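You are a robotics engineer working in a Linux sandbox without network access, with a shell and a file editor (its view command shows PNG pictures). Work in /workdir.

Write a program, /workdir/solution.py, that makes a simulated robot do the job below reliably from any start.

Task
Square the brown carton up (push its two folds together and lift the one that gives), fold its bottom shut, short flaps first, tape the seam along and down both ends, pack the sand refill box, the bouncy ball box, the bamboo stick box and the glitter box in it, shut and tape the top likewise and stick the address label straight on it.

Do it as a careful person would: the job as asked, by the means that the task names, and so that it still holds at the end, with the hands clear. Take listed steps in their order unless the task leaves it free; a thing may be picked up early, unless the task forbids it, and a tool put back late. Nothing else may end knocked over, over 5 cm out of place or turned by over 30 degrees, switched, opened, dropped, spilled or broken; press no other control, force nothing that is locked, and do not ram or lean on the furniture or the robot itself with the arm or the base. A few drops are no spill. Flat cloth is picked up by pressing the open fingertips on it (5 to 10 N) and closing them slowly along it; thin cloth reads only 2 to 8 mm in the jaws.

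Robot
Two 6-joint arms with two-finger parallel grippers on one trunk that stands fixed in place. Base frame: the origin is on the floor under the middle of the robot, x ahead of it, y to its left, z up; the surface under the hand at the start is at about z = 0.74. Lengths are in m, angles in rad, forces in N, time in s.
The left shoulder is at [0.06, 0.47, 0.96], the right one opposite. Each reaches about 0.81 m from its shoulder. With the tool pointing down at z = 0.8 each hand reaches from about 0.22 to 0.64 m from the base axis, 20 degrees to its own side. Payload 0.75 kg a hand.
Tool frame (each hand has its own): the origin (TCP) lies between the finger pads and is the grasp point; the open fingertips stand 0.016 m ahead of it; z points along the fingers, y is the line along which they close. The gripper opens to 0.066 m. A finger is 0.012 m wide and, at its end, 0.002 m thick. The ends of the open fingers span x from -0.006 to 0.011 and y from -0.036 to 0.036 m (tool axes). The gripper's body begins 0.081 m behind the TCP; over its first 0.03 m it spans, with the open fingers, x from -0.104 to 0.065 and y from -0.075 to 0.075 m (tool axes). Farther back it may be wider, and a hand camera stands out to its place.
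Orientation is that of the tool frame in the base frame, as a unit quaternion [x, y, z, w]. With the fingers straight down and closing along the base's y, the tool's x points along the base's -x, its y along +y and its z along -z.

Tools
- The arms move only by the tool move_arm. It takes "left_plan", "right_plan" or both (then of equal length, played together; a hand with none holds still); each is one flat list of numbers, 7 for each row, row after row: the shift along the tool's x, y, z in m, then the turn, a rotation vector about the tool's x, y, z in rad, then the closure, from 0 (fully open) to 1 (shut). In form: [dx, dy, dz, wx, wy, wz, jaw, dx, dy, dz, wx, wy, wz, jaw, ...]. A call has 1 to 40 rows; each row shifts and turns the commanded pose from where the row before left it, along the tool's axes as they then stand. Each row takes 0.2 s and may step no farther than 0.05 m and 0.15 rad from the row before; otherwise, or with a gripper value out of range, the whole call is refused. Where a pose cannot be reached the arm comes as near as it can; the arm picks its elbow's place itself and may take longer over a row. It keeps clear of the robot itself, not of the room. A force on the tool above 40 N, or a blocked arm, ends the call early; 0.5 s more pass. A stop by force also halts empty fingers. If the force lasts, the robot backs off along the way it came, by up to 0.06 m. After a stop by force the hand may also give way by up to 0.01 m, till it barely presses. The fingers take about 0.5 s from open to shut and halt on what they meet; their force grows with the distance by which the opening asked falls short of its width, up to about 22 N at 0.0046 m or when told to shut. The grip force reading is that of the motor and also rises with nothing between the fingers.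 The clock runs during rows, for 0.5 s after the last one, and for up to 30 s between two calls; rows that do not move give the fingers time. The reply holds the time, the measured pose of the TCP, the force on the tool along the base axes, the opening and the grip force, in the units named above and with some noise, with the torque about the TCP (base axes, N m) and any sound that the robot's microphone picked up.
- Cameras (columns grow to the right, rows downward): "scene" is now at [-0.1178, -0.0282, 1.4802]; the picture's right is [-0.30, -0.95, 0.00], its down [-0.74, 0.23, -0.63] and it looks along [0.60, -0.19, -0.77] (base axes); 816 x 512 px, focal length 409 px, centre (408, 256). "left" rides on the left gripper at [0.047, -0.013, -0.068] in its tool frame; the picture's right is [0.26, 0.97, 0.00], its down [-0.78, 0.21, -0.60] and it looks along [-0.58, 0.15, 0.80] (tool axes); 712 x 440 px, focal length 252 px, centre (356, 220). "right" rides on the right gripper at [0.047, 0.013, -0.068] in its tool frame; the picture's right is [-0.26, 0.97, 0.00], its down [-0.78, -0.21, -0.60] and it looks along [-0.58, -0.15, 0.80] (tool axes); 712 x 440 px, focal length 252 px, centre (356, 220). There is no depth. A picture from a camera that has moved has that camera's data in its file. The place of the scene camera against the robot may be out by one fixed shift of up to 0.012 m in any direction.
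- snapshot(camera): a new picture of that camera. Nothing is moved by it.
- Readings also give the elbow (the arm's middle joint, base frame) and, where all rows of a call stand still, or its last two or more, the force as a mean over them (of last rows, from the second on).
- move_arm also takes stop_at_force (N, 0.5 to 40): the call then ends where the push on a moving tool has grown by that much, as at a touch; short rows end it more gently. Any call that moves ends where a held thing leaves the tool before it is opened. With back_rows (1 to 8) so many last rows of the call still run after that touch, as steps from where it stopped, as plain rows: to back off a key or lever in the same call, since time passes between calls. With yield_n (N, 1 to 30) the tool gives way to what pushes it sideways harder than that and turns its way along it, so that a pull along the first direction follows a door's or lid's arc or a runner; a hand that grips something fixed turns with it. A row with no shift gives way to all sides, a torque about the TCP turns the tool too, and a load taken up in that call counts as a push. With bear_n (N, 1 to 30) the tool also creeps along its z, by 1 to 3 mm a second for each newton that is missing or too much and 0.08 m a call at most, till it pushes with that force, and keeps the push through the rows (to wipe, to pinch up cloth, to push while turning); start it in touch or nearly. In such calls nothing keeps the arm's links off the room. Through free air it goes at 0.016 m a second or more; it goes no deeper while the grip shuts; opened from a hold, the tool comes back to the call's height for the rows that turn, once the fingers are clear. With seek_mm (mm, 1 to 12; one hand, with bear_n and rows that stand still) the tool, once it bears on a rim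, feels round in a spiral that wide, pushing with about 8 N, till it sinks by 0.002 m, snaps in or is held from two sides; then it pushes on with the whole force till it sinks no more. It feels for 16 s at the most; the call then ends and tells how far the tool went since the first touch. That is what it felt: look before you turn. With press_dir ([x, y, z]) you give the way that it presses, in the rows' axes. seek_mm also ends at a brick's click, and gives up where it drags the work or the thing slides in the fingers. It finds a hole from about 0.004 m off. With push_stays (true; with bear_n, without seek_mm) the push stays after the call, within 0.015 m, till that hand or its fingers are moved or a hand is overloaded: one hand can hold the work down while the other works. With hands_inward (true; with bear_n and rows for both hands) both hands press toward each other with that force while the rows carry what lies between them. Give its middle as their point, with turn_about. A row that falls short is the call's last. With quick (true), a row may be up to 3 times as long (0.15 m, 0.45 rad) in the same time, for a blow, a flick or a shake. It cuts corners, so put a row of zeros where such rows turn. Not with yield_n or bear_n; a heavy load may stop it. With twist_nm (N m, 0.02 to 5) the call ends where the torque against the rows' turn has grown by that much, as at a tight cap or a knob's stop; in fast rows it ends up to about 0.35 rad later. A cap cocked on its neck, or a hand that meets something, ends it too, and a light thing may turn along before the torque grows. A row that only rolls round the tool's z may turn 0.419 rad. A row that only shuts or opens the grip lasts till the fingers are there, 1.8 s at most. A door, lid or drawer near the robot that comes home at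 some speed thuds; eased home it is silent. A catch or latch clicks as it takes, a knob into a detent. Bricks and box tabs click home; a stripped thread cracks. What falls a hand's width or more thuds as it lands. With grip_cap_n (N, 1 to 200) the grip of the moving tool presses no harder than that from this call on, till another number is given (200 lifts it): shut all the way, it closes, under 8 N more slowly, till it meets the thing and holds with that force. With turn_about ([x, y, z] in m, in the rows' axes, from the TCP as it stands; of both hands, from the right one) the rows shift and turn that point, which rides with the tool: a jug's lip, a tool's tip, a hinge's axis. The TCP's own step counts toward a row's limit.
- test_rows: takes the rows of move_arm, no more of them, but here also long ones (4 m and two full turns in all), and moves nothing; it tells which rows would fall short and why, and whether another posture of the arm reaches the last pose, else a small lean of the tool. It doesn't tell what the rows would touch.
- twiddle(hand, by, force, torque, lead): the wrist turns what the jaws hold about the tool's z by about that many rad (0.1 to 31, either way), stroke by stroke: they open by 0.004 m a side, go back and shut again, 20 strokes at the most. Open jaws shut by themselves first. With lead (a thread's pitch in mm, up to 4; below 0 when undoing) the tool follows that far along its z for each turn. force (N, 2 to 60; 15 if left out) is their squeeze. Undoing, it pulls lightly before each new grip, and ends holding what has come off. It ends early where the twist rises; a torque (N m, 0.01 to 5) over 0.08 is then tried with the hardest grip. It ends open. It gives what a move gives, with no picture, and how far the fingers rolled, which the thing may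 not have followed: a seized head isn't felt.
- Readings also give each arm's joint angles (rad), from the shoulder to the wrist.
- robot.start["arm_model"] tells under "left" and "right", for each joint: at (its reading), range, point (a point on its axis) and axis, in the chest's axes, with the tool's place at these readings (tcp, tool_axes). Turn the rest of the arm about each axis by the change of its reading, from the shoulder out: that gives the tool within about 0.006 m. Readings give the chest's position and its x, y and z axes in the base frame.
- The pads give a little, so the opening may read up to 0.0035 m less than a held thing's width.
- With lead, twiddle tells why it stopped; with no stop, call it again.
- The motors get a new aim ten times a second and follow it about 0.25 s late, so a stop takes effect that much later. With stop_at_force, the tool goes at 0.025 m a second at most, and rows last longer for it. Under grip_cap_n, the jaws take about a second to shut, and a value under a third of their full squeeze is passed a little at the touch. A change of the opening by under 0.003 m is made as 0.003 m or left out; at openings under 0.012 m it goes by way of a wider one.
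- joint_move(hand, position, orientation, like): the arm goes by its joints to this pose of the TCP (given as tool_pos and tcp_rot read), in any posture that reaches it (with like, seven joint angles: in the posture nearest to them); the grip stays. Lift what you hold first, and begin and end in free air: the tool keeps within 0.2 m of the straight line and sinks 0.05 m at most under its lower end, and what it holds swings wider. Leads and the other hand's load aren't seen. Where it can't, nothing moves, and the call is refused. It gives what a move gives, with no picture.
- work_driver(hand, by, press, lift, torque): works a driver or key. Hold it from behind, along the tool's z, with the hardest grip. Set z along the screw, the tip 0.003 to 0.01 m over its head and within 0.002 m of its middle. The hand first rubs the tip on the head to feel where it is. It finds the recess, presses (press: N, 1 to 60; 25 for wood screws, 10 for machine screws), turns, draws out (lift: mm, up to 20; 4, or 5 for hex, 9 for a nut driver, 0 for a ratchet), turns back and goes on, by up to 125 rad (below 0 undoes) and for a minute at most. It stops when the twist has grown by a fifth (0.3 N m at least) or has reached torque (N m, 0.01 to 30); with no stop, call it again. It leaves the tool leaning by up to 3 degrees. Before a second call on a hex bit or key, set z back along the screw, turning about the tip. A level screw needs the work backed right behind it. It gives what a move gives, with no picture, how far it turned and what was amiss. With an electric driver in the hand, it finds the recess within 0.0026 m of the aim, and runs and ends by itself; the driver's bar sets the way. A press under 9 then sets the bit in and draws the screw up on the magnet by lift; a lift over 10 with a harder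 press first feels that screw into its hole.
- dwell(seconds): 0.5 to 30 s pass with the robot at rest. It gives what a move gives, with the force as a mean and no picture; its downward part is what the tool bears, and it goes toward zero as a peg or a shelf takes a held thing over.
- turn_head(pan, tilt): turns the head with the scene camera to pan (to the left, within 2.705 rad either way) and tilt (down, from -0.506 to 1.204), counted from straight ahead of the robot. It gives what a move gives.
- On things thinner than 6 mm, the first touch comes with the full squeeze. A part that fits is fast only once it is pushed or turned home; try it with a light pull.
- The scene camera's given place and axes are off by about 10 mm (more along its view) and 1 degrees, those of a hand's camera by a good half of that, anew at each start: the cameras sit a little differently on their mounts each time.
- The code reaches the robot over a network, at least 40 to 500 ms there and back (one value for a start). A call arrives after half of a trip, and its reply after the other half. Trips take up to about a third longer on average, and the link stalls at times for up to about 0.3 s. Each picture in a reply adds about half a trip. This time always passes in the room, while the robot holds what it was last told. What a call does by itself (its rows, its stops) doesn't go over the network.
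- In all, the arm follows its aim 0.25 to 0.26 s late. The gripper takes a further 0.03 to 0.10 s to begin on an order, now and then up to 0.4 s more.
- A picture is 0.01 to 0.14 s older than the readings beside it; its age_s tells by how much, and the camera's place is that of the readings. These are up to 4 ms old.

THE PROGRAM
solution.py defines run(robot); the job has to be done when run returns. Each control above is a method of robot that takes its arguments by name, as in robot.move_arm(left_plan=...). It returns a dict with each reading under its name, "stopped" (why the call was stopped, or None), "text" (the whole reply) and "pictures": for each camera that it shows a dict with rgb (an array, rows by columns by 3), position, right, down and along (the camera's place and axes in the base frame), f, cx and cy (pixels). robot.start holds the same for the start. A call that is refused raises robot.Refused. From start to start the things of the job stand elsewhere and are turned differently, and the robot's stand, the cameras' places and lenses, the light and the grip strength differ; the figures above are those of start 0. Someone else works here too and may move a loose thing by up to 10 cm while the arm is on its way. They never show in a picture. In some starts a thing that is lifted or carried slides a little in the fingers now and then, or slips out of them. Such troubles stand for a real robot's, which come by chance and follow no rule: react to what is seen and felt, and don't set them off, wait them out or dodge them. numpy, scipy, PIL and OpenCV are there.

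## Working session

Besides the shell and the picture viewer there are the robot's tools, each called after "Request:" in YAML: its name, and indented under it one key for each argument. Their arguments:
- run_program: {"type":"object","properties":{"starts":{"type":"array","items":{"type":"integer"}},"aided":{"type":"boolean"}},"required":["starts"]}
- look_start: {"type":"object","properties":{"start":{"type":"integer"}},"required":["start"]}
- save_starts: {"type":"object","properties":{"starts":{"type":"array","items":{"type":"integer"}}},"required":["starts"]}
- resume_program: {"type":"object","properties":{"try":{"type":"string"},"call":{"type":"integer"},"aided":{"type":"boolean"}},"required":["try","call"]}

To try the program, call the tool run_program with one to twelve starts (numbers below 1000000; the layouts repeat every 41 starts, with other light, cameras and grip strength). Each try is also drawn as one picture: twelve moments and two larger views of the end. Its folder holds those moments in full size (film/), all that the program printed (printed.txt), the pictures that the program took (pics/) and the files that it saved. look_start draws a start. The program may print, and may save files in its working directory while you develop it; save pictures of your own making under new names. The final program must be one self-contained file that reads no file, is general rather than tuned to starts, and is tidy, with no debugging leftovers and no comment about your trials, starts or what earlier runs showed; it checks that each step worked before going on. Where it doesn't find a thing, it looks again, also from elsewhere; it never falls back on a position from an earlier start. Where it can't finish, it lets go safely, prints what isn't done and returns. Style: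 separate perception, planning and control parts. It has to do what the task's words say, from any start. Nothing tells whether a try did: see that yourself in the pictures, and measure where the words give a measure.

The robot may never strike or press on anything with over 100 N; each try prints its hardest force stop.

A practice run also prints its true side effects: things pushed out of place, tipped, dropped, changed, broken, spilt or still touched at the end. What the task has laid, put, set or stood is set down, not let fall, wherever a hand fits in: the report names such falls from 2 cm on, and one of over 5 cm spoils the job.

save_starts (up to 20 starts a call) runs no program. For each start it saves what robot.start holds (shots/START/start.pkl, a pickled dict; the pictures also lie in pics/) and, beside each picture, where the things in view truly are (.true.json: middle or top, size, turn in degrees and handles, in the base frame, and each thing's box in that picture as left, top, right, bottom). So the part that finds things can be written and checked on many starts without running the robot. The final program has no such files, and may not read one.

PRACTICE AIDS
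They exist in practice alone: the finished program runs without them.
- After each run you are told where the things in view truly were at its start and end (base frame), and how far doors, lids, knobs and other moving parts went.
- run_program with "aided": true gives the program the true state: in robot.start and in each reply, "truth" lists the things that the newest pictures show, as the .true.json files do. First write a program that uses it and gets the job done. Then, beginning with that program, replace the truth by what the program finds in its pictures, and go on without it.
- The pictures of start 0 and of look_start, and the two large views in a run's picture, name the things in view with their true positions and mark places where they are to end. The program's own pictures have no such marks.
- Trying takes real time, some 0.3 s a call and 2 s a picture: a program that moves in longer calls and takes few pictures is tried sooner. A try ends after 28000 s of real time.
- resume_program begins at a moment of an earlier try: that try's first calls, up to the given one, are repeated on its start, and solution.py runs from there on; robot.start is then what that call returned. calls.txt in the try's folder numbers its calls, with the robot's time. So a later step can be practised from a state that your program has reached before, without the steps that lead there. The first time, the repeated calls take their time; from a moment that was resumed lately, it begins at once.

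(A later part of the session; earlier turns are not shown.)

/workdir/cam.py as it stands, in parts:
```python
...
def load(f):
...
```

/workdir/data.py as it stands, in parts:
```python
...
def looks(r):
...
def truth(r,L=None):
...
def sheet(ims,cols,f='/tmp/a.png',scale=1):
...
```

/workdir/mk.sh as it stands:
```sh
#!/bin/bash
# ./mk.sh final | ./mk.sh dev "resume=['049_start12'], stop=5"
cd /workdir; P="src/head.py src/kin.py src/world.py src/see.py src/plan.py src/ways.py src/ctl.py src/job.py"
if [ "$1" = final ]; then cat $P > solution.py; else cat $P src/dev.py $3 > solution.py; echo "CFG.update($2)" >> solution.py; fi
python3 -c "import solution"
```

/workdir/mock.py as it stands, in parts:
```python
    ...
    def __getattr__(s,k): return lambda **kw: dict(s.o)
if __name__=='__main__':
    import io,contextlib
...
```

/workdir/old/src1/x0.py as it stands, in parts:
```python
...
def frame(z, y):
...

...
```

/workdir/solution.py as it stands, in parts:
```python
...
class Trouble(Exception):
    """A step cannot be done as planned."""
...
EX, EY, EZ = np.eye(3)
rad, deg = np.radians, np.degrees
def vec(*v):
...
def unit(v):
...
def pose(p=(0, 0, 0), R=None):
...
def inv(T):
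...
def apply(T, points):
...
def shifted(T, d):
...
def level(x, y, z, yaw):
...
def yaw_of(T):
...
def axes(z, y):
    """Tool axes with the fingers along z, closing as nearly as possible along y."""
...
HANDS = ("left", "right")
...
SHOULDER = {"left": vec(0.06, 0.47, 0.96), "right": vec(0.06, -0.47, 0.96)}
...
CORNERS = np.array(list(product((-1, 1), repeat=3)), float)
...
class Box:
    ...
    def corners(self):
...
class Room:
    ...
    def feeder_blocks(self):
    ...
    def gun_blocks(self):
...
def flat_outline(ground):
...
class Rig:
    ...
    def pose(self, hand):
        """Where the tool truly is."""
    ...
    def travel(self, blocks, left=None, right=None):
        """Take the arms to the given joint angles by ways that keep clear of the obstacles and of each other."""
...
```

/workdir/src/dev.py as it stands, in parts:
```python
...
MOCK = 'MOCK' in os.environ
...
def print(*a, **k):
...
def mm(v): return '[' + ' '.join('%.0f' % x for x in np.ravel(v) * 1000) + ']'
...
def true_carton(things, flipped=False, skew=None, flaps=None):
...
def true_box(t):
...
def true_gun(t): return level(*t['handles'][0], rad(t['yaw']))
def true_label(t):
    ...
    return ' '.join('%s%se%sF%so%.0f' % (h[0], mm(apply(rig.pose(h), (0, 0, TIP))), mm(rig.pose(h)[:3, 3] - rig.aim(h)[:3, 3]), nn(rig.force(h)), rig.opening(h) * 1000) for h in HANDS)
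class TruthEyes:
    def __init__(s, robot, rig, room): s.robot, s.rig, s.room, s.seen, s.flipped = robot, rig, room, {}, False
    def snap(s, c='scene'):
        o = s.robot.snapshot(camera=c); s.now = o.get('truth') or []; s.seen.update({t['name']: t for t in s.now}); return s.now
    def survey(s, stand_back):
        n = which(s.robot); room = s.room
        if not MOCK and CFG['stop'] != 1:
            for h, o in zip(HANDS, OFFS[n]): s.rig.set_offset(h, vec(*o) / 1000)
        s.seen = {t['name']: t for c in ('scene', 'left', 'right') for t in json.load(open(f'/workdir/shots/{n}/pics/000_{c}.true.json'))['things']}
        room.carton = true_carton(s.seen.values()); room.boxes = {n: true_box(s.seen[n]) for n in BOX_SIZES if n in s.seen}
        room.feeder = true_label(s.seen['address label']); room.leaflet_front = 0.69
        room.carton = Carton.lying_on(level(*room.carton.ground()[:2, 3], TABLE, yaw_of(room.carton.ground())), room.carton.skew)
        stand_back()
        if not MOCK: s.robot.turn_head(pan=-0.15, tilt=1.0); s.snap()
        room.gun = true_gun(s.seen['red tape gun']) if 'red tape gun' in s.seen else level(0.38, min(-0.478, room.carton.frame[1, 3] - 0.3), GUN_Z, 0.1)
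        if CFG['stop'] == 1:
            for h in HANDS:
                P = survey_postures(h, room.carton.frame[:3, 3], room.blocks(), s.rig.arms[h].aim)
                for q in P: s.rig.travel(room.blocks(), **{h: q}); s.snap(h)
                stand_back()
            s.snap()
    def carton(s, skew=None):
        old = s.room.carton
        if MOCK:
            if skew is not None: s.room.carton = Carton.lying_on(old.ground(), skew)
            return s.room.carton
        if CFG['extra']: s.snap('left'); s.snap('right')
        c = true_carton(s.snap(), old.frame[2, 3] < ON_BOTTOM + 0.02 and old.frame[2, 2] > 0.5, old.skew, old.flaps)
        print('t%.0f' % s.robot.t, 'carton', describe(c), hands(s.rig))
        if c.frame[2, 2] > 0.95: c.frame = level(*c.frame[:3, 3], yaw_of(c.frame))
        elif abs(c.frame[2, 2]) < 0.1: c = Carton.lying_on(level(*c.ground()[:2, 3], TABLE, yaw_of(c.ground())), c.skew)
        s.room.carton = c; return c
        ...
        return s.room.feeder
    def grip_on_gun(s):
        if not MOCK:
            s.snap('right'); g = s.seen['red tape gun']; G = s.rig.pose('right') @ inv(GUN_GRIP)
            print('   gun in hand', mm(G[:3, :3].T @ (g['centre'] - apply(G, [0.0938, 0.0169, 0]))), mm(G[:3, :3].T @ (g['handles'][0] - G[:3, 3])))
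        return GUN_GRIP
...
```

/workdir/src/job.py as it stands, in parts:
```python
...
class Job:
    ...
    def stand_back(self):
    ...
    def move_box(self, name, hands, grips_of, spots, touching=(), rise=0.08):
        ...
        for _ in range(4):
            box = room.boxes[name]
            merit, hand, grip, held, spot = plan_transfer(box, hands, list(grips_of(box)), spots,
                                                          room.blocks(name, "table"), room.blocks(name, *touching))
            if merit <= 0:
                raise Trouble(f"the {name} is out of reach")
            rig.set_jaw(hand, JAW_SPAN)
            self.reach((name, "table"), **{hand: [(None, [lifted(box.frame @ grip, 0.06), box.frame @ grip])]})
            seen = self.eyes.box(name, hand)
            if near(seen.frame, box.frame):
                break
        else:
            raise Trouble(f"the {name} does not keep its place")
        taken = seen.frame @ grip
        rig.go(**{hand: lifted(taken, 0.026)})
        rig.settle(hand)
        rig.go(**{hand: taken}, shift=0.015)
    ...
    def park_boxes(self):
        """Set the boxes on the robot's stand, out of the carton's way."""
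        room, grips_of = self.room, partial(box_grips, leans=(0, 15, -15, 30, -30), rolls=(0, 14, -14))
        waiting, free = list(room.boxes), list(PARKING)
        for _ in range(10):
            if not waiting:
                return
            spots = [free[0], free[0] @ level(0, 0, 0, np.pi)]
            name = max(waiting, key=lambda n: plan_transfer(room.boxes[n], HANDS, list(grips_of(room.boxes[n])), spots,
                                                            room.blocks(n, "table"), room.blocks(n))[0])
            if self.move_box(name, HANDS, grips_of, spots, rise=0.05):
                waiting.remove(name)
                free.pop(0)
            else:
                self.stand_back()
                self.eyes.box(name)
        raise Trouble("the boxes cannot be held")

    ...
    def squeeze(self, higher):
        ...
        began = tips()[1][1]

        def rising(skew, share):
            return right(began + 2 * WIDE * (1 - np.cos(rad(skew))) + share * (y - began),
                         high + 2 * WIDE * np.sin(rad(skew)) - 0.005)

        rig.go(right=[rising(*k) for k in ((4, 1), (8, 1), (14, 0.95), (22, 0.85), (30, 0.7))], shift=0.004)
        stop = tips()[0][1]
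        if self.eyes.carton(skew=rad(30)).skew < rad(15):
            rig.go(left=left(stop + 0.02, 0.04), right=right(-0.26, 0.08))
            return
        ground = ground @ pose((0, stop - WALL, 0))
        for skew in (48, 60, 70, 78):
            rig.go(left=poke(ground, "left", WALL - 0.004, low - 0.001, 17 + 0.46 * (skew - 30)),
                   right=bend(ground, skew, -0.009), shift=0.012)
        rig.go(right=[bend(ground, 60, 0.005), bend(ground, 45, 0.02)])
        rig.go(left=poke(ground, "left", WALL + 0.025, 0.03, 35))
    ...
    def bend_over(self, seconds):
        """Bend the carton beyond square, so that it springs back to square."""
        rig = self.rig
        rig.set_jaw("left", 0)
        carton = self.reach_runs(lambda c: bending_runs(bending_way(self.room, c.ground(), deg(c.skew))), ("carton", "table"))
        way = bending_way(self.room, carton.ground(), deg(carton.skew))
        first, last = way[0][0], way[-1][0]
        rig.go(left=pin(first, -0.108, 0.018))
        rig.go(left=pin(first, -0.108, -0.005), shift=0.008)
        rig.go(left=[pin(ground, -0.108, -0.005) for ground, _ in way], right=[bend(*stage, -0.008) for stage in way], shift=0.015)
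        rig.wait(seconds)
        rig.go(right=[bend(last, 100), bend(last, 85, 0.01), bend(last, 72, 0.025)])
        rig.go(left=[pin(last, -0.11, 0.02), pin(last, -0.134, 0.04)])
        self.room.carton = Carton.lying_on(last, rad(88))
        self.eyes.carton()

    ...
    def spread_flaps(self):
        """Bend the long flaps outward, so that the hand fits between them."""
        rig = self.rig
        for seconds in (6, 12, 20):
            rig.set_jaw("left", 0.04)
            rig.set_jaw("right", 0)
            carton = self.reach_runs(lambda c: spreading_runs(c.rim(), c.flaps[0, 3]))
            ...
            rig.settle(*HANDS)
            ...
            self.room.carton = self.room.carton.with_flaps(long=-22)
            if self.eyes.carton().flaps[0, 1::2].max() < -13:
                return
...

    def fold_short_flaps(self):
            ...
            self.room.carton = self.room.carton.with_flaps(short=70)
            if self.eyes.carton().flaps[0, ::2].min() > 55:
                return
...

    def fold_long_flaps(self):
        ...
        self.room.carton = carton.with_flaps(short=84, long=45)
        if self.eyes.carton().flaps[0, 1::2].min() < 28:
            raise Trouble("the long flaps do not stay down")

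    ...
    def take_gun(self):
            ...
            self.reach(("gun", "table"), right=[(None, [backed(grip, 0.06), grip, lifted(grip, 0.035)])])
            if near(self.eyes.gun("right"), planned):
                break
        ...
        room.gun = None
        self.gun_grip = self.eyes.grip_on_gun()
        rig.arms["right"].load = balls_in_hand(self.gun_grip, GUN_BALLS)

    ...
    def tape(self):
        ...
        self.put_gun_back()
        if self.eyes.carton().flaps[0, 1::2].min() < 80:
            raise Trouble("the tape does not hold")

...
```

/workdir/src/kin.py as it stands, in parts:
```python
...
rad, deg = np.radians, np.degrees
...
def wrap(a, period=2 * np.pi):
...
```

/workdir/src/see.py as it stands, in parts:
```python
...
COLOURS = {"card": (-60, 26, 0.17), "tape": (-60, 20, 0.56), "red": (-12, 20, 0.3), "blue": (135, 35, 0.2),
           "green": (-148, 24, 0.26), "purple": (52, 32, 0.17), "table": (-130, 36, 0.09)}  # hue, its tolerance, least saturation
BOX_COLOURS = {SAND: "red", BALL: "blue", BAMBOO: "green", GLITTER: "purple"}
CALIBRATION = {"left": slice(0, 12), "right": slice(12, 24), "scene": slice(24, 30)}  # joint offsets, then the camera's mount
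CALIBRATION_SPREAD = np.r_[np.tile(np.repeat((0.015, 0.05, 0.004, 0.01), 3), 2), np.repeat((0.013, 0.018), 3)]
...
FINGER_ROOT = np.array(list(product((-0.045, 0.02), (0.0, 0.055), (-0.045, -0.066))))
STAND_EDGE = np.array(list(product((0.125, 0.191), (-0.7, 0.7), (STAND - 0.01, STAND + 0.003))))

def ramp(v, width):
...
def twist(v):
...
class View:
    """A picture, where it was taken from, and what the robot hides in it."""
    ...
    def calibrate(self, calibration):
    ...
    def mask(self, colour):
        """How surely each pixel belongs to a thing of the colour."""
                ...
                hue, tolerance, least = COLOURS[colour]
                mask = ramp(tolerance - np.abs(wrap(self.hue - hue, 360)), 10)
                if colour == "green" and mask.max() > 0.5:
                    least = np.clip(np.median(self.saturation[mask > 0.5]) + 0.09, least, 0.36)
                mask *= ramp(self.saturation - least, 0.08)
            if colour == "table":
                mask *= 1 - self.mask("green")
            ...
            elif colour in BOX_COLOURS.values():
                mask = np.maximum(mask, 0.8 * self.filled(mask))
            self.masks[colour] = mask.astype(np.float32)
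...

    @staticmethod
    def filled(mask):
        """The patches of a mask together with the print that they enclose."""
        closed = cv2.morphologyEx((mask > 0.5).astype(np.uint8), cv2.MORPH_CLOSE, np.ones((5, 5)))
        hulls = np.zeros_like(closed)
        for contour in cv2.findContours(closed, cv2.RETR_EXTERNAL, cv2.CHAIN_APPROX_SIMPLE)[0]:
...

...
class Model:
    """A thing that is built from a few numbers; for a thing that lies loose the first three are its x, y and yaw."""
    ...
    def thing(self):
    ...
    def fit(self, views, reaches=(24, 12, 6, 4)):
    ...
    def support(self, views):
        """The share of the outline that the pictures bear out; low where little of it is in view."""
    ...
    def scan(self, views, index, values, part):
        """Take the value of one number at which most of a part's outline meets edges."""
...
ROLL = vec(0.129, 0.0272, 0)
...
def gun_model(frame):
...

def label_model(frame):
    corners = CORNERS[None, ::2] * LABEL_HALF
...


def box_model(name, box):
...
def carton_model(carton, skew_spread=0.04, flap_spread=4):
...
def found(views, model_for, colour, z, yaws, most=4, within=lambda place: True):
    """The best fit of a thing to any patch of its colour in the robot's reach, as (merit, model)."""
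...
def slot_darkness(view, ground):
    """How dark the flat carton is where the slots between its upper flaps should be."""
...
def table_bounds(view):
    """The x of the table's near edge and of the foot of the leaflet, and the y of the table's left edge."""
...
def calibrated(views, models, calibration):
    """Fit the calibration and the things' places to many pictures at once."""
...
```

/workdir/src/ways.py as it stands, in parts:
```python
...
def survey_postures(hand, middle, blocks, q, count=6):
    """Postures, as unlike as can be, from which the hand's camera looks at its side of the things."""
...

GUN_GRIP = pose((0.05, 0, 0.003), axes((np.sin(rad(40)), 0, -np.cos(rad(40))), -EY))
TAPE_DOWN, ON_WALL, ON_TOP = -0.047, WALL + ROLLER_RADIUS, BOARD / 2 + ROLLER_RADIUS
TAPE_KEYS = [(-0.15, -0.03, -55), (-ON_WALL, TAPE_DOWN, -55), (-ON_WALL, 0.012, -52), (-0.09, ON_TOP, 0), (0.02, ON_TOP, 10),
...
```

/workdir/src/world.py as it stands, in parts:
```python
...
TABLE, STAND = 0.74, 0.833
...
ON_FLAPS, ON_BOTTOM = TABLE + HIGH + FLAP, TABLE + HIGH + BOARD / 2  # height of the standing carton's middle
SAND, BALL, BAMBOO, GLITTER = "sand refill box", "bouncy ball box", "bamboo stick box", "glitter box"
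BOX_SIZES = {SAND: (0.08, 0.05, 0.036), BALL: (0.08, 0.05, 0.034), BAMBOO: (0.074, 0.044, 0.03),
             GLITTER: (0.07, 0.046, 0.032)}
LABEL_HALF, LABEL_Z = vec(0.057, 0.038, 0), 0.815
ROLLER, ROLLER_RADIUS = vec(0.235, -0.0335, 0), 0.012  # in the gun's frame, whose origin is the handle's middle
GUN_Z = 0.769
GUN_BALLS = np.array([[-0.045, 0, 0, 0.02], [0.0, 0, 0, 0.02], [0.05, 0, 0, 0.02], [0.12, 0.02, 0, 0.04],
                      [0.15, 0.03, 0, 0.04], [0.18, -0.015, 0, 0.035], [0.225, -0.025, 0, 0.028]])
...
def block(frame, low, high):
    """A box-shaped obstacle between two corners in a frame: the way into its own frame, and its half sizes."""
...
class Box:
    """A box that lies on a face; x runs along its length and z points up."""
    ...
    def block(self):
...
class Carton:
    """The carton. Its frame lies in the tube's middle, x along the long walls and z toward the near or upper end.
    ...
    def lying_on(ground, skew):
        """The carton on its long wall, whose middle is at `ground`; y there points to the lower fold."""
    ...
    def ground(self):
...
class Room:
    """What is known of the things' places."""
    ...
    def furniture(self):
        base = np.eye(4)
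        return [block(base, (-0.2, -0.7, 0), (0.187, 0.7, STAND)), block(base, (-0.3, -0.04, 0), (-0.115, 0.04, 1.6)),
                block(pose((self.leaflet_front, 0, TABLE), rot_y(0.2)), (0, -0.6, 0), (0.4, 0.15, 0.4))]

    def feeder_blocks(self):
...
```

View /tmp/a.png

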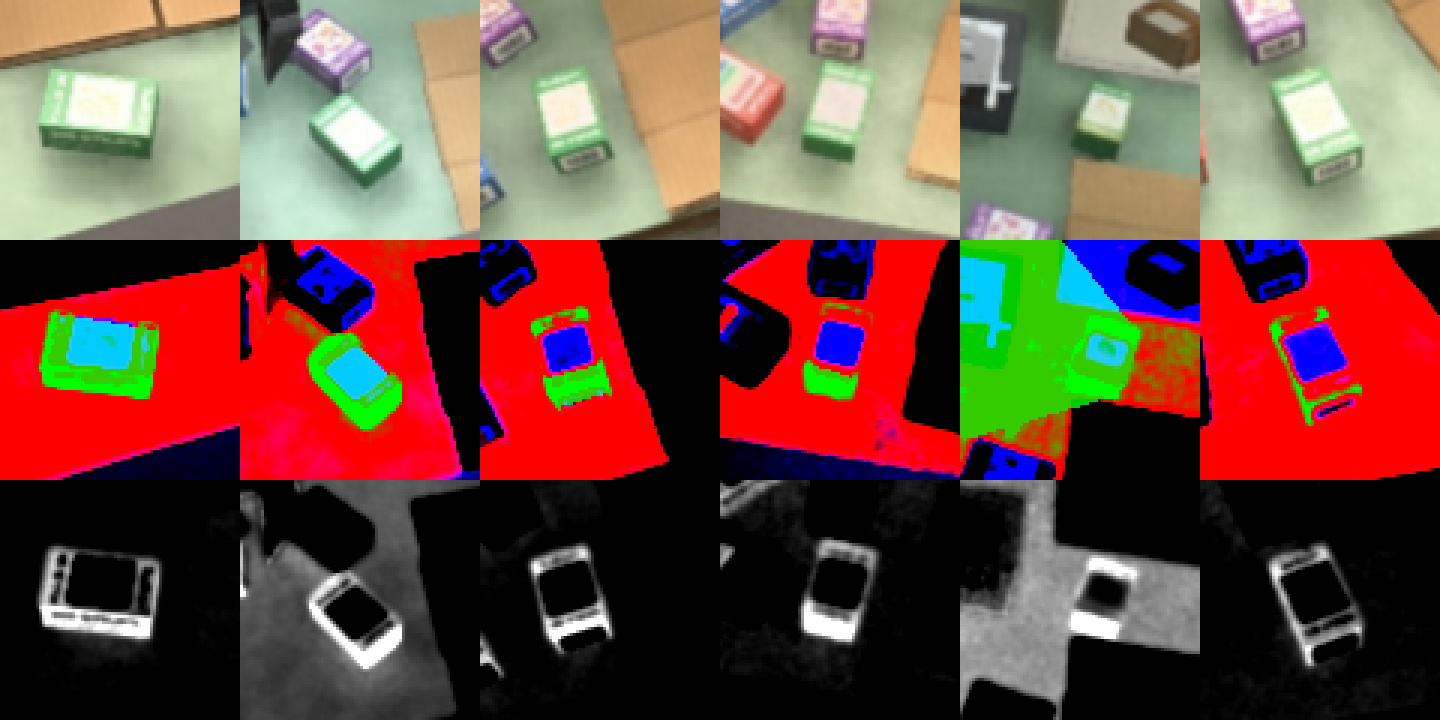

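```bash
cd /workdir && python3 - <<'E'
s=open('src/see.py').read()
s=s.replace('''                mask = ramp(tolerance - np.abs(wrap(self.hue - hue, 360)), 10)
                if colour == "green" and mask.max() > 0.5:
                    least = np.clip(np.median(self.saturation[mask > 0.5]) + 0.09, least, 0.36)
                mask *= ramp(self.saturation - least, 0.08)
''','''                mask = ramp(tolerance - np.abs(wrap(self.hue - hue, 360)), 10) * ramp(self.saturation - least, 0.08)
            if colour == "green":
                greenness = -self.saturation * np.cos(rad(self.hue))
                pale = mask * (greenness < 0.25)
                table = (cv2.blur(greenness * pale, (45, 45)) + 0.003) / (cv2.blur(pale, (45, 45)) + 0.02)
                mask *= ramp(greenness - table - 0.075, 0.05)
''')
s=s.replace('"green": (-148, 24, 0.26)','"green": (-138, 42, 0.11)')
open('src/see.py','w').write(s)
E
./mk.sh dev "stop=1" && python3 p5.py >/dev/null; cp /tmp/a.png /tmp/b.png; timeout 500 python3 p4.py all | sed 's/.* sa /sa /' | cut -c1-60 | paste - - ; python3 p1.py 0 22 28 | cut -c1-200
```

```text
sa 1.26 bo 1.23 ba 1.20 gl 1.08 [234 690 228] [0.774, -0.272	sa 1.24 bo 1.18 ba 1.09 gl 0.74 [249 681 369] [0.765, -0.153
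sa 1.07 bo 1.22 ba 1.14 gl 0.94 [201 615 195]  0.5s	sa 1.06 bo 0.97 ba 1.21 gl 0.90 [189 636 231]  0.4s
sa 1.26 bo 0.89 ba 0.76 gl 0.54 [225 615 219] [0.699, -0.233	sa 1.19 bo 0.99 ba 0.99 gl 0.81 [246 717 129]  0.3s
sa 1.27 bo 1.25 ba 1.18 gl 1.04 [231 690 225]  0.5s	sa 1.25 bo 1.19 ba 1.19 gl 0.76 [252 684 372]  0.5s
sa 1.19 bo 1.09 ba 1.03 gl 0.86 [219 651 258]  0.5s	sa 0.86 bo 1.18 ba 1.04 gl 1.08 [222 669 252]  0.5s
sa 1.16 bo 1.23 ba 1.08 gl 0.79 [255 723 213]  0.5s	sa 1.20 bo 1.08 ba 0.85 gl 1.08 [252 720 243]  0.5s
sa 1.12 bo 1.04 ba 1.01 gl 1.21 [309 726 216]  0.5s	sa 1.00 bo 1.26 ba 1.08 gl 1.03 [222 708 270]  0.5s
sa 0.81 bo 1.07 ba 1.17 gl 0.71 [204 617 189]  0.5s	sa 1.28 bo 1.25 ba 1.22 gl 1.12 [258 714 189]  0.6s
sa 1.24 bo 1.12 ba 1.14 gl 1.12 [246 669 291]  0.6s	sa 1.22 bo 1.08 ba 1.26 gl 1.18 [243 681 297]  0.5s
sa 1.10 bo 1.25 ba 1.15 gl 1.05 [255 711 252]  0.7s	sa 0.62 bo 1.07 ba 1.18 gl 0.49 [252 705 288]  0.7s
sa 1.08 bo 1.00 ba 1.20 gl 0.93 [186 594 222]  0.4s	sa 1.25 bo 1.20 ba 1.16 gl 0.92 [240 672 273]  0.6s
sa 1.07 bo 1.14 ba 1.18 gl 0.87 [225 669 315]  0.6s	sa 1.14 bo 1.20 ba 1.21 gl 0.80 [213 666 210]  0.3s
sa 1.07 BAD[-40 4]0 bo 0.98 BAD[-46 2]0 ba 1.12 BAD[-42 3]-1	sa 1.04 bo 1.22 ba 1.01 gl 1.10 [237 696 171]  0.5s
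sa 1.15 bo 0.82 ba 0.63 gl 0.79 [252 690 285]  0.5s	sa 1.17 bo 1.08 ba 1.15 gl 1.10 [243 705 264]  0.5s
sa 1.25 bo 0.80 ba 0.70 gl 0.56 [225 615 216] [0.699, -0.233	sa 0.77 bo 1.01 ba 0.22 BAD[-69 -7]2 gl 1.12 [246 714 156]  
sa 1.00 bo 1.01 ba 1.08 gl 0.57 [240 672 297]  0.6s	sa 1.26 bo 1.17 ba 1.10 gl 1.01 [240 645 255]  0.4s
sa 1.16 bo 1.14 ba 0.55 gl 1.11 [294 726 243]  0.6s	sa 1.23 BAD[42 -10]-1 bo 1.14 BAD[47 -12]0 ba 1.07 BAD[39 -1
sa 1.21 bo 1.09 ba 0.93 gl 0.72 [246 717 114]  0.5s	sa 1.12 bo 1.16 ba 1.17 gl 1.01 [264 729 285]  0.5s
sa 1.15 bo 1.01 ba 1.28 gl 0.81 [258 672 255]  0.4s	
0 time 0.4 1.6 L [-8 2 -1 28 16 -15 5 1 7 -3 5 1] R [-9 1 -4 43 15 -19 4 4 4 2 5 1] S [7 6 -2 -4 7 1]
    carto[-4 3]0.1 0.95 gun[-2 2]-0.2 0.88 label[-5 1]0.4 0.96 sand [-3 1]0.1 0.91 bounc[-4 1]0.6 0.90 bambo[-3 2]0.9 0.93 glitt[-3 2]0.6 0.85 skew 2.1
22 time 0.5 1.5 L [-32 -2 5 56 -24 -36 4 -9 10 -13 7 2] R [-2 -0 7 -25 36 5 -2 5 0 -2 -10 -7] S [12 2 15 -10 -5 1]
    carto[-7 -2]-0.7 0.93 gun[-12 -1]-1.2 0.89 label[-3 -4]-1.0 0.95 sand [-1 -1]-1.1 0.86 bounc[-1 -3]-0.5 0.77 bambo[-3 -2]-1.3 0.85 glitt[-4 -2]-0.8 0.84 skew 1.7
28 time 0.4 1.5 L [1 0 -2 -18 -8 -13 1 6 -1 -9 4 2] R [11 6 -8 -28 14 60 5 -3 3 -6 -7 -4] S [14 1 2 3 -3 26]
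    carto[-0 -1]-0.0 0.86 gun[1 0]-0.2 0.75 label[-1 -1]-0.1 0.79 sand [-1 -2]-0.1 0.85 bounc[-1 -1]0.5 0.79 bambo[-2 -2]-0.3 0.79 glitt[-1 -2]-0.7 0.80 skew 2.2
```

View /tmp/b.png

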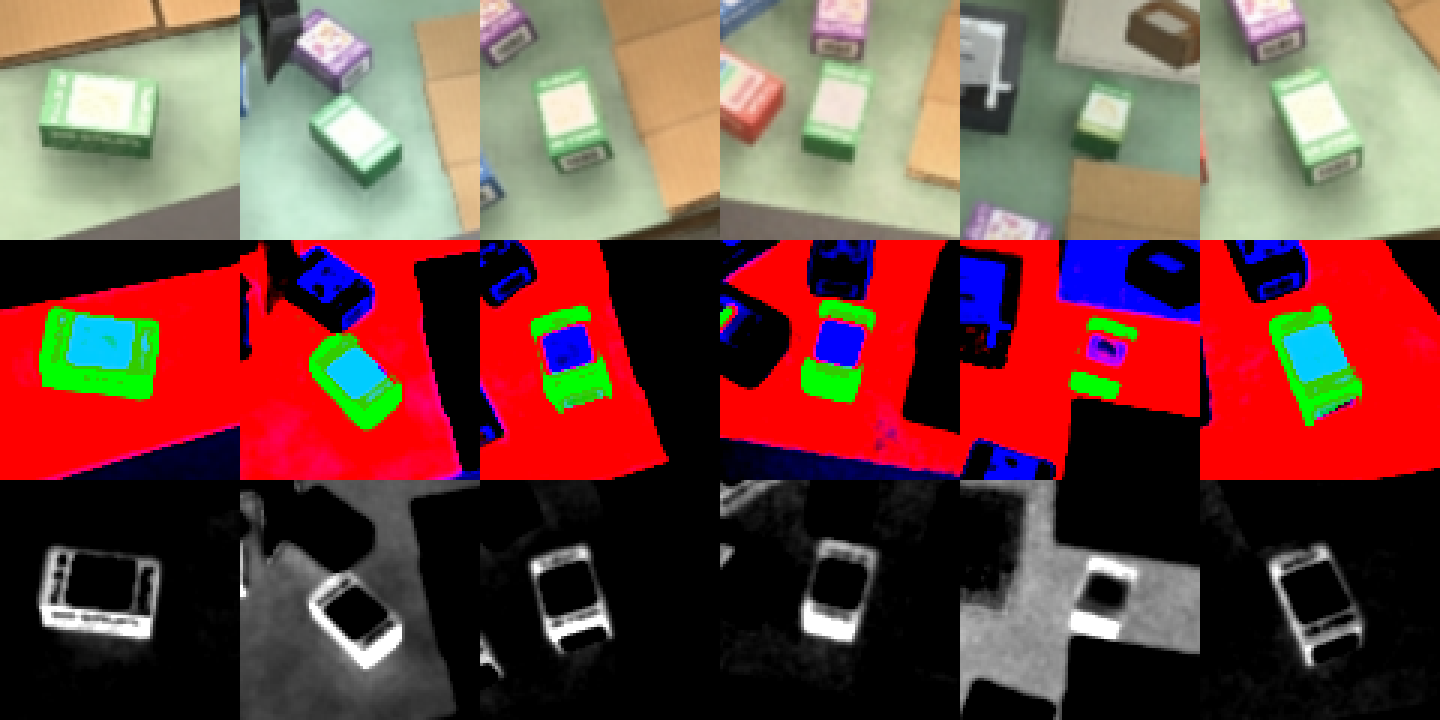

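```bash
cd /workdir && python3 - <<'E'
s=open('src/see.py').read()
s=s.replace("mask = np.maximum(mask, 0.8 * self.filled(mask))","mask = np.maximum(mask, 0.8 * self.filled(mask, 25 if colour == \"green\" else 5))")
s=s.replace('''    def filled(mask):
        """The patches of a mask together with the print that they enclose."""
        closed = cv2.morphologyEx((mask > 0.5).astype(np.uint8), cv2.MORPH_CLOSE, np.ones((5, 5)))
''','''    def filled(mask, bridge):
        """The patches of a mask, joined over gaps of so many pixels, together with the print that they enclose."""
        solid = cv2.morphologyEx((mask > 0.5).astype(np.uint8), cv2.MORPH_OPEN, np.ones((2, 2))) if bridge > 5 else mask > 0.5
        closed = cv2.morphologyEx(solid.astype(np.uint8), cv2.MORPH_CLOSE, np.ones((bridge, bridge)))
''')
s=s.replace('''def label_model(frame):''','''def held_gun_model(frame):
    """The gun as it may have slid in the fingers."""
    grip = GUN_GRIP[:3, 3]
    return Model(lambda x: frame @ pose(grip) @ twist(x) @ pose(-grip), gun_shapes, np.zeros(6), (0.008, 0.001, 0.005, 0.02, 0.06, 0.015))


def label_model(frame):''')
s+='''

# --------------------------------------------- perception: keeping up to date

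HEAD_PAN, HEAD_TILT = -0.15, 1.0
FLAT = rad(2)


def yaws_to(end, step):
    return rad(np.arange(0, end, step))


def find_flat_carton(views):
    flat = Carton.lying_on(pose(TABLE * EZ), FLAT)
    merit, model = found(views, partial(carton_model, flat, 0.005), "card", TABLE, yaws_to(180, 15))
    if model is not None:
        turned = model.x + np.pi * (np.arange(4) == 2)
        model.x = max((model.x, turned), key=lambda x: slot_darkness(views[0], model.build(x).ground()))
    return merit, model


def find_gun(views):
    return found(views, partial(gun_model, np.eye(4)), "tape", GUN_Z + 0.01, yaws_to(360, 20))


def find_label(views):
    merit, model = found(views, partial(label_model, pose(LABEL_Z * EZ)), "white", LABEL_Z, yaws_to(180, 20), 6,
                         lambda p: p[0] > 0.35 and p[1] > -0.3)
    return merit - 0.45, model


def find_box(views, name, floors=(TABLE,), tumbled=False):
    """A box on one of the floors; `tumbled` allows for any face being up."""
    a, b, c = BOX_SIZES[name]
    fits = [found(views, partial(box_model, name, Box(pose((z + size[2] / 2) * EZ), size)), BOX_COLOURS[name], z + 0.02,
                  yaws_to(180, 20), within=lambda p: (p[0] < 0.187) == (z == STAND))
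            for z in floors for size in [(a, b, c), (a, c, b), (b, c, a)][:3 if tumbled else 1]]
    return max(fits, key=lambda k: k[0])


class Eyes:
    """Takes the pictures and keeps the room's record of the things up to date."""

    SURE = 0.55

    def __init__(self, robot, rig, room):
        self.robot, self.rig, self.room = robot, rig, room
        self.calibration = np.zeros(len(CALIBRATION_SPREAD))

    def view(self, camera):
        reading = {**self.rig.reading, **self.robot.snapshot(camera=camera)}
        return View(camera, reading, self.calibration, {hand: self.rig.arms[hand].load for hand in HANDS})

    def views_of(self, point):
        """Pictures from the head, and from each hand that is near the point and faces it."""
        def faces(T):
            way = apply(inv(T), point) - HAND_CAMERA
            return np.linalg.norm(way) < 0.38 and unit(way) @ HAND_CAMERA_AXIS > 0.55

        return [self.view(camera) for camera in ["scene"] + [hand for hand in HANDS if faces(self.rig.pose(hand))]]

    def record(self, models):
        room, things = self.room, {name: model.thing() for name, model in models.items()}
        room.carton, room.gun, room.feeder = (things.get(name) for name in ("carton", "gun", "label"))
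        room.boxes = {name: things[name] for name in BOX_SIZES if name in things}

    def survey(self, stand_back):
        """Find all things, and calibrate the arms and cameras on them."""
        finders = {"carton": find_flat_carton, "gun": find_gun, "label": find_label,
                   **{name: partial(find_box, name=name) for name in BOX_SIZES}}
        missing = list(finders)
        for attempt, pan in enumerate((0, 0, 0.15, -0.15)):
            self.robot.turn_head(pan=HEAD_PAN + pan, tilt=HEAD_TILT)
            stand_back()
            first = self.view("scene")
            self.room.table_front, self.room.leaflet_front, self.room.table_left = table_bounds(first)
            fits = {name: find([first]) for name, find in finders.items()}
            models = {name: model for name, (merit, model) in fits.items() if merit > 0.65}
            if "carton" not in models:
                continue
            self.record(models)
            views = self.hand_views(stand_back, 6 + attempt)
            views.insert(0, self.view("scene"))
            if any(model.support(views[:1]) < 0.5 * model.support([first]) for model in models.values()):
                continue
            calibration = calibrated(views, list(models.values()), self.calibration)
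            for view in views:
                view.calibrate(calibration)
            models = {name: models[name] if name in models and models[name].support(views) > self.SURE else find(views)[1]
                      for name, find in finders.items()}
            missing = [name for name, model in models.items() if model is None or model.support(views) < 0.45]
            if not missing:
                self.calibration = calibration
                for hand in HANDS:
                    self.rig.set_offset(hand, calibration[CALIBRATION[hand]][:6])
                self.room.table_front, self.room.leaflet_front, self.room.table_left = table_bounds(views[0])
                return self.record(models)
        raise Trouble(f"the {' and the '.join(missing)} cannot be found")

    def hand_views(self, stand_back, count):
        rig, views = self.rig, []
        blocks = np.vstack([self.room.blocks(), [block(np.eye(4), (0.18, -1, 0), (1.2, 0.5, 0.785))]])
        for hand in HANDS:
            for q in survey_postures(hand, self.room.carton.frame[:3, 3], blocks, rig.arms[hand].aim, count):
                rig.travel(blocks, **{hand: q})
                views.append(self.view(hand))
            stand_back()
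        return views

    def followed(self, name, views, models, find):
        """The model that fits best where it was expected; failing that, the thing is searched for afresh."""
        model = max((model.fit(views) for model in models), key=lambda m: m.merit(views))
        if model.support(views) < self.SURE:
            model = max([model] + [m for m in find(views)[1:] if m is not None], key=lambda m: m.merit(views))
        if model.support(views) < 0.3:
            raise Trouble(f"the {name} is not in sight")
        return model

    def carton(self, skews=(), flaps=()):
        """The carton, which may have been opened to one of the skews, or have had the listed flaps folded."""
        old = self.room.carton
        guesses = [Carton.lying_on(old.ground(), skew) for skew in skews] or [old]
        views, spread = self.views_of(old.frame[:3, 3]), 0.1 if skews else 0.04

        def search(views):
            places = [shifted(old.frame, (x, y, 0))[:3, 3] for x, y in product(np.linspace(-0.1, 0.1, 5), repeat=2)]
            models = [carton_model(guess, spread) for guess in guesses]
            return [None] + [m.search(views[:1], places, m.x[2] + vec(-0.5, 0, 0.5)).fit(views) for m in models]

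        model = self.followed("carton", views, [carton_model(guess, spread) for guess in guesses], search)
        for k in flaps:
            model.scan(views, 4 + k, np.arange(-42, 100, 6), 3 * k + 1)
        self.room.carton = model.fit(views, (6, 4)).thing()
        return self.room.carton

    def box(self, name):
        old = self.room.boxes[name]
        find = partial(find_box, name=name, floors=(TABLE, STAND), tumbled=True)
        self.room.boxes[name] = box = self.followed(name, self.views_of(old.frame[:3, 3]), [box_model(name, old)], find).thing()
        if box.frame[:3, 0] @ old.frame[:3, 0] < 0:
            box.frame = box.frame @ level(0, 0, 0, np.pi)
        return box

    def gun(self):
        self.room.gun = self.followed("tape gun", self.views_of(apply(self.room.gun, ROLL)), [gun_model(self.room.gun)], find_gun).thing()
        return self.room.gun

    def grip_on_gun(self, grip):
        """The tool's pose in the frame of the gun that it holds."""
        tool = self.rig.pose("right")
        return inv(held_gun_model(tool @ inv(grip)).fit([self.view("right")]).thing()) @ tool

    def label(self):
        self.room.feeder = self.followed("label", self.views_of(self.room.feeder[:3, 3]), [label_model(self.room.feeder)], find_label).thing()
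        return self.room.feeder
'''
s=s.replace('''STAND_EDGE =''','''HAND_CAMERA, HAND_CAMERA_AXIS = vec(0.047, 0, -0.068), vec(-0.59, 0, 0.81)
STAND_EDGE =''')
open('src/see.py','w').write(s)

w=open('src/ways.py').read()
g='GUN_GRIP = pose((0.05, 0, 0.003), axes((np.sin(rad(40)), 0, -np.cos(rad(40))), -EY))\n'
w=w.replace(g,''); open('src/ways.py','w').write(w)
w=open('src/world.py').read()
w=w.replace('GUN_Z = 0.769\n','GUN_Z = 0.769\n'+g)
w=w.replace('''        return [block(base, (-0.2, -0.7, 0), (0.187, 0.7, STAND)), block(base, (-0.3, -0.04, 0), (-0.115, 0.04, 1.6)),
''','''        return [block(base, (-0.2, -0.7, 0), (0.187, 0.7, STAND)), block(base, (-0.3, -0.04, 0), (-0.115, 0.04, 1.6)),
                *(block(pose(p), (-0.08, -0.08, -0.2), (0.08, 0.08, 0.01)) for p in SHOULDER.values()),
''')
open('src/world.py','w').write(w)

j=open('src/job.py').read()
j=j.replace('self.eyes.box(name, hand)','self.eyes.box(name)').replace('self.eyes.gun("right")','self.eyes.gun()').replace('self.eyes.grip_on_gun()','self.eyes.grip_on_gun(GUN_GRIP)')
j=j.replace('self.eyes.carton(skew=rad(30))','self.eyes.carton(skews=rad((2, 18, 32, 46)).tolist())')
j=j.replace('''        self.room.carton = Carton.lying_on(last, rad(88))
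        self.eyes.carton()''','''        self.room.carton = Carton.lying_on(last, rad(88))
        self.eyes.carton(skews=rad((72, 88, 104)).tolist())''')
j=j.replace('if self.eyes.carton().flaps[0, 1::2].max() < -13','if self.eyes.carton(flaps=LONG_FLAPS).flaps[0, LONG_FLAPS].max() < -13')
j=j.replace('if self.eyes.carton().flaps[0, ::2].min() > 55','if self.eyes.carton(flaps=SHORT_FLAPS).flaps[0, SHORT_FLAPS].min() > 55')
j=j.replace('if self.eyes.carton().flaps[0, 1::2].min() < 28','if self.eyes.carton(flaps=LONG_FLAPS).flaps[0, LONG_FLAPS].min() < 28')
j=j.replace('if self.eyes.carton().flaps[0, 1::2].min() < 80','if self.eyes.carton(flaps=LONG_FLAPS).flaps[0, LONG_FLAPS].min() < 80')
open('src/job.py','w').write(j)
w=open('src/world.py').read()
w=w.replace('SAND, BALL, BAMBOO','SHORT_FLAPS, LONG_FLAPS = [0, 2], [1, 3]\nSAND, BALL, BAMBOO',1); open('src/world.py','w').write(w)

d=open('src/dev.py').read()
d=d.replace("def carton(s, skew=None):\n        old = s.room.carton\n        if MOCK:\n            if skew is not None: s.room.carton = Carton.lying_on(old.ground(), skew)","def carton(s, skews=(), flaps=()):\n        old = s.room.carton\n        if MOCK:\n            if len(skews) == 4: s.room.carton = Carton.lying_on(old.ground(), rad(30))")
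d=d.replace("def grip_on_gun(s):","def grip_on_gun(s, grip):")
d=d.replace("room.leaflet_front = 0.69","room.table_front, room.leaflet_front, room.table_left = BOUNDS(n)")
d=d.replace("class TruthEyes:","def BOUNDS(n): return pickle.load(open('/workdir/v/bounds.pkl', 'rb'))[n]\nclass TruthEyes:")
open('src/dev.py','w').write(d)
E
./mk.sh dev "stop=1" && cat > p6.py <<'E'
from data import *
from solution import *
from builtins import print
import time
class R:
    def __init__(s,L): s.L=L; s.i=0
    def turn_head(s,**k): pass
    def snapshot(s,camera):
        l=s.L[s.i]; s.i+=1; assert l['camera']==camera; return reading(l)
class A: load=None; aim=np.zeros(6)
class Rg:
    reading={}; arms=dict(left=A,right=A)
    def set_offset(s,*a): pass
for n in (0,1,14,22,28):
    L=looks(f'056_start{n}'); T=truth(f'056_start{n}',L); room=Room(); e=Eyes(R(L),Rg(),room); t=time.time()
    e.hand_views=lambda sb,c:[e.view(l['camera']) for l in L[1:-1]]
    e.survey(lambda:0); tc=true_carton(T.values())
    er=lambda A,B,p=2*np.pi:mm((A-B)[:2,3])+'%.1f'%deg(wrap(yaw_of(A)-yaw_of(B),p))
    print(n,'%.1fs'%(time.time()-t),er(room.carton.ground(),tc.ground()),er(room.gun,true_gun(T['red tape gun'])),er(room.feeder,true_label(T['address label'])),*[er(b.frame,true_box(T[k]).frame,np.pi) for k,b in room.boxes.items()],mm([room.table_front,room.leaflet_front,room.table_left]))
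# table bounds for the mock, with the scene camera put right by the truth
B={}
for n in range(31):
    v=View('scene',pickle.load(open(f'shots/{n}/start.pkl','rb')),np.zeros(30),dict(left=None,right=None)); T=truth(f'x_start{n}')
    m=find_box([v],SAND)[1]; e=true_box(T[SAND]).frame[:2,3]-m.x[:2]; f,l,y=table_bounds(v); B[n]=(f+e[0],l+e[0],y+e[1]) if y>0 else (0.24,0.72,0.25)
print(*[mm(b) for b in B.values()]); pickle.dump(B,open('v/bounds.pkl','wb'))
E
timeout 500 python3 p6.py
```

```text
0 3.4s [-4 3]0.1 [-2 2]-0.2 [-4 1]0.4 [-3 1]0.1 [-4 2]0.6 [-3 2]0.9 [-3 2]0.6 [222 672 213]
1 2.9s [3 0]0.2 [4 0]-0.2 [1 -1]0.7 [2 0]-0.5 [2 -1]-0.3 [3 -1]0.5 [2 0]-0.2 [252 675 360]
14 3.1s [4 4]0.6 [10 5]0.7 [1 5]-0.1 [1 2]0.2 [1 4]0.7 [3 3]-0.1 [2 5]1.3 [222 681 222]
22 2.9s [-6 -2]-0.7 [-12 1]-1.2 [-3 -4]-1.0 [-1 -2]-1.1 [-1 -3]-0.5 [-3 -2]-1.2 [-3 -3]-0.8 [213 591 207]
28 2.6s [-0 -1]0.0 [1 0]-0.3 [-1 -1]-0.0 [-1 -2]-0.2 [-1 -1]0.6 [-2 -2]-0.3 [-1 -2]-0.7 [252 711 108]
[220 679 212] [238 670 361] [221 653 260] [248 695 262] [244 712 212] [238 706 262] [294 711 221] [239 725 283] [221 634 179] [241 697 162] [250 673 262] [243 681 312] [247 703 266] [247 700 264] [218 626 214] [247 679 266] [248 692 314] [219 672 207] [250 715 260] [249 708 167] [240 678 265] [247 709 276] [215 605 209] [241 709 173] [247 679 265] [248 653 260] [293 725 263] [240 645 331] [249 720 110] [246 711 310] [246 660 264]
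```

```bash
cd /workdir && time (timeout 550 python3 mock.py $(seq 0 2 30) > /tmp/m0.txt 2>&1 & timeout 550 python3 mock.py $(seq 1 2 29) > /tmp/m1.txt 2>&1; wait); cat /tmp/m0.txt /tmp/m1.txt | sort -n | cut -c1-420
```

```text
0 t 130 2:dragged right [445 -90 740] 10 | 2:low merit {'left': 1.0, 'right': 0.32} | 2:low merit {'left': -inf, 'right': 1.0} | 2:!! TROUBLE t130 square the carton up the left hand cannot work at [ 0.34 -0.18 0.75] ['square_up:1877', 'bend_over:1856', 'reach_runs:1698', 'reach_ca
1 t 706 2:dragged right [445 -90 740] -10 | 3:jump left | 9:low merit {'right': 0.42} | 9:low merit {'right': 0.14}
2 t 170 1:low merit {'right': 0.44} | 2:dragged right [415 -90 740] -20 | 3:!! TROUBLE t170 stand the carton up there is no free way for the left arm ['stand_up:1911', 'carry:1893', 'reach_carton:1689', 'reach:1683', 'begin:43
3 t 699 2:dragged right [445 -90 740] -10 | 3:jump left | 9:low merit {'right': 0.42} | 9:low merit {'right': 0.14}
4 t 693 2:dragged right [445 -90 740] -10 | 3:jump left | 9:low merit {'right': 0.42} | 9:low merit {'right': 0.14}
5 t 691 2:dragged right [445 -60 740] -10 | 3:jump left | 9:low merit {'right': 0.42} | 9:low merit {'right': 0.14}
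6 t 692 1:low merit {'left': 0.44} | 2:dragged right [445 -90 740] -10 | 3:jump left | 9:low merit {'right': 0.42} | 9:low merit {'right': 0.14}
7 t 695 2:dragged right [445 -90 740] -10 | 3:jump left | 9:low merit {'right': 0.42} | 9:low merit {'right': 0.14} | 14:low merit {'left': 0.28, 'right': 1.0}
8 t 67 1:!! TROUBLE t67 make room the bouncy ball box is out of reach ['park_boxes:1763', 'move_box:1713']
9 t 70 1:!! TROUBLE t70 make room the bouncy ball box is out of reach ['park_boxes:1763', 'move_box:1713']
10 t 698 2:dragged right [445 -90 740] -10 | 3:jump left | 9:low merit {'right': 0.42} | 9:low merit {'right': 0.14}
11 t 681 2:low merit {'left': 0.85, 'right': 0.27} | 3:jump left | 9:low merit {'right': 0.42} | 9:low merit {'right': 0.14}
12 t 682 2:low merit {'left': 1.0, 'right': 0.3} | 3:jump left | 9:low merit {'right': 0.42} | 9:low merit {'right': 0.16}
13 t 96 2:dragged right [445 -120 740] 0 | 2:low merit {'left': -0.02, 'right': -0.75} | 2:!! TROUBLE t96 square the carton up the left hand cannot work at [0.44 0.03 0.79] ['square_up:1873', 'squeeze:1816', 'reach_runs:1698', 'reach_carton:
14 t 99 2:dragged right [460 -150 740] 10 | 2:low merit {'left': 0.49, 'right': -1.49} | 2:!! TROUBLE t99 square the carton up the right hand cannot work at [ 0.48 -0.29 0.88] ['square_up:1873', 'squeeze:1816', 'reach_runs:1698', 'reach_cart
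15 t 67 1:!! TROUBLE t67 make room the bouncy ball box is out of reach ['park_boxes:1763', 'move_box:1713']
16 t 693 1:low merit {'left': 0.4} | 2:dragged right [430 -90 740] -10 | 2:low merit {'left': 0.43, 'right': 1.0} | 2:low merit {'left': 0.4, 'right': 1.0} | 3:jump left | 9:low merit {'right': 0.42} | 9:low merit {'right': 0.14}
17 t 693 2:dragged right [430 -120 740] -10 | 2:low merit {'left': 0.33, 'right': 1.0} | 2:low merit {'left': 0.4, 'right': 1.0} | 3:jump left | 9:low merit {'right': 0.42} | 9:low merit {'right': 0.14}
18 t 695 2:dragged right [445 -90 740] -10 | 3:jump left | 9:low merit {'right': 0.42} | 9:low merit {'right': 0.14} | 14:low merit {'left': 0.28, 'right': 1.0}
19 t 701 2:dragged right [430 -120 740] -10 | 2:low merit {'left': 0.4, 'right': 1.0} | 3:jump left | 9:low merit {'right': 0.42} | 9:low merit {'right': 0.14}
20 t 67 1:!! TROUBLE t67 make room the sand refill box is out of reach ['park_boxes:1763', 'move_box:1713']
21 t 689 2:low merit {'left': 1.0, 'right': 0.28} | 3:jump left | 9:low merit {'right': 0.42} | 9:low merit {'right': 0.16}
22 t 88 2:low merit {'left': -0.03, 'right': 1.0} | 2:!! TROUBLE t88 square the carton up the left hand cannot work at [ 0.4 -0. 0.79] ['square_up:1873', 'squeeze:1816', 'reach_runs:1698', 'reach_carton:1
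23 t 699 1:low merit {'right': 0.35} | 1:low merit {'right': 0.38} | 2:dragged right [445 -90 740] 0 | 3:jump left | 9:low merit {'right': 0.42} | 9:low merit {'right': 0.16}
24 t 685 2:low merit {'left': 1.0, 'right': 0.3} | 3:jump left | 9:low merit {'right': 0.42} | 9:low merit {'right': 0.16}
25 t 605 2:dragged right [445 -30 740] 0 | 3:jump left | 9:low merit {'right': 0.42} | 9:low merit {'right': 0.16} | 13:!! TROUBLE t605 tape the top the tape gun does not get onto the top ['tape:2060', 'onto_top:2154']
26 t 690 2:dragged right [445 -90 740] -10 | 3:jump left | 9:low merit {'right': 0.42} | 9:low merit {'right': 0.14}
27 t 607 2:dragged right [445 -90 740] -10 | 3:jump left | 9:low merit {'right': 0.42} | 9:low merit {'right': 0.14} | 13:!! TROUBLE t607 tape the top the tape gun does not get onto the top ['tape:2060', 'onto_top:2154']
28 t 100 0:!! UNREACHABLE left call 1 row 0 [ 0.353 -0.004 0.996] [-0. 0. -1.] | 2:dragged right [430 -90 740] 20 | 2:low merit {'left': -inf, 'right': 1.0} | 2:!! TROUBLE t100 square the carton up the left hand cannot work at [0.38 0.05 0.79] ['square_up:1873', 'squeeze:1816', 'reach_runs:1698', 'reach_carton
29 t 693 2:dragged right [445 -90 740] -10 | 3:jump left | 9:low merit {'right': 0.42} | 9:low merit {'right': 0.14}
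30 t 610 2:dragged right [445 -90 740] -10 | 3:jump left | 9:low merit {'right': 0.42} | 9:low merit {'right': 0.13} | 13:!! TROUBLE t610 tape the top the tape gun does not get onto the top ['tape:2060', 'onto_top:2154']
real	0m56.378s
user	1m41.666s
sys	0m0.498s
```

```bash
cd /workdir && cat > lay.py <<'E'
import os,sys; os.environ['MOCK']='1'
from data import *
from solution import *
from builtins import print
def room_of(n):
    T=truth(f'x_start{n}'); room=Room(); c=true_carton(T.values()); room.carton=Carton.lying_on(level(*c.ground()[:2,3],TABLE,yaw_of(c.ground())),c.skew)
    room.boxes={b:true_box(T[b]) for b in BOX_SIZES if b in T}; room.feeder=true_label(T['address label']); room.table_front,room.leaflet_front,room.table_left=BOUNDS(n)
    room.gun=true_gun(T['red tape gun']) if 'red tape gun' in T else level(0.38,min(-0.478,room.carton.frame[1,3]-0.3),GUN_Z,0.1)
    return room
def top(room,title='',extra=()):
    im=np.full((280,440,3),255,np.uint8); P=lambda p:np.column_stack([200-np.array(p)[:,1]*330,275-np.array(p)[:,0]*330]).astype(np.int32)
    def poly(p,c): cv2.polylines(im,[cv2.convexHull(P(p))],True,c,1,cv2.LINE_AA)
    poly([[room.table_front,room.table_left],[0.85,room.table_left],[0.85,-0.7],[room.table_front,-0.7]],(0,160,0))
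    poly([[room.leaflet_front,0.1],[room.leaflet_front,-0.5]],(0,0,0)); poly([[0.187,0.6],[0.187,-0.7]],(0,0,0))
    for b in room.feeder_blocks()+room.gun_blocks():
        h=b[3,:3].copy(); M=b.copy(); M[3,:3]=0; poly(apply(inv(M),CORNERS*h),(80,80,80))
    for (k,b) in room.boxes.items(): poly(b.corners(),dict(red=(0,0,255),blue=(255,0,0),green=(0,180,0),purple=(200,0,200))[BOX_COLOURS[k]])
    for g,c in [(room.carton.ground(),(0,120,220))]+[(g,(200,200,0)) for g in extra]:
        poly(flat_outline(g),c); poly(apply(g,[[-0.05,0.1,0],[0.05,0.1,0],[0,0.07,0]]),c)
    for s in SHOULDER.values(): cv2.circle(im,tuple(P([s])[0].tolist()),26,(0,0,0))
    cv2.putText(im,title,(3,14),0,0.5,(0,0,0)); return im
if __name__=='__main__': sheet([top(room_of(int(n)),n) for n in sys.argv[1:]],4)
E
python3 lay.py 8 9 15 20 0 13 14 22 28 2 1 23
```

```text
(no output)
```

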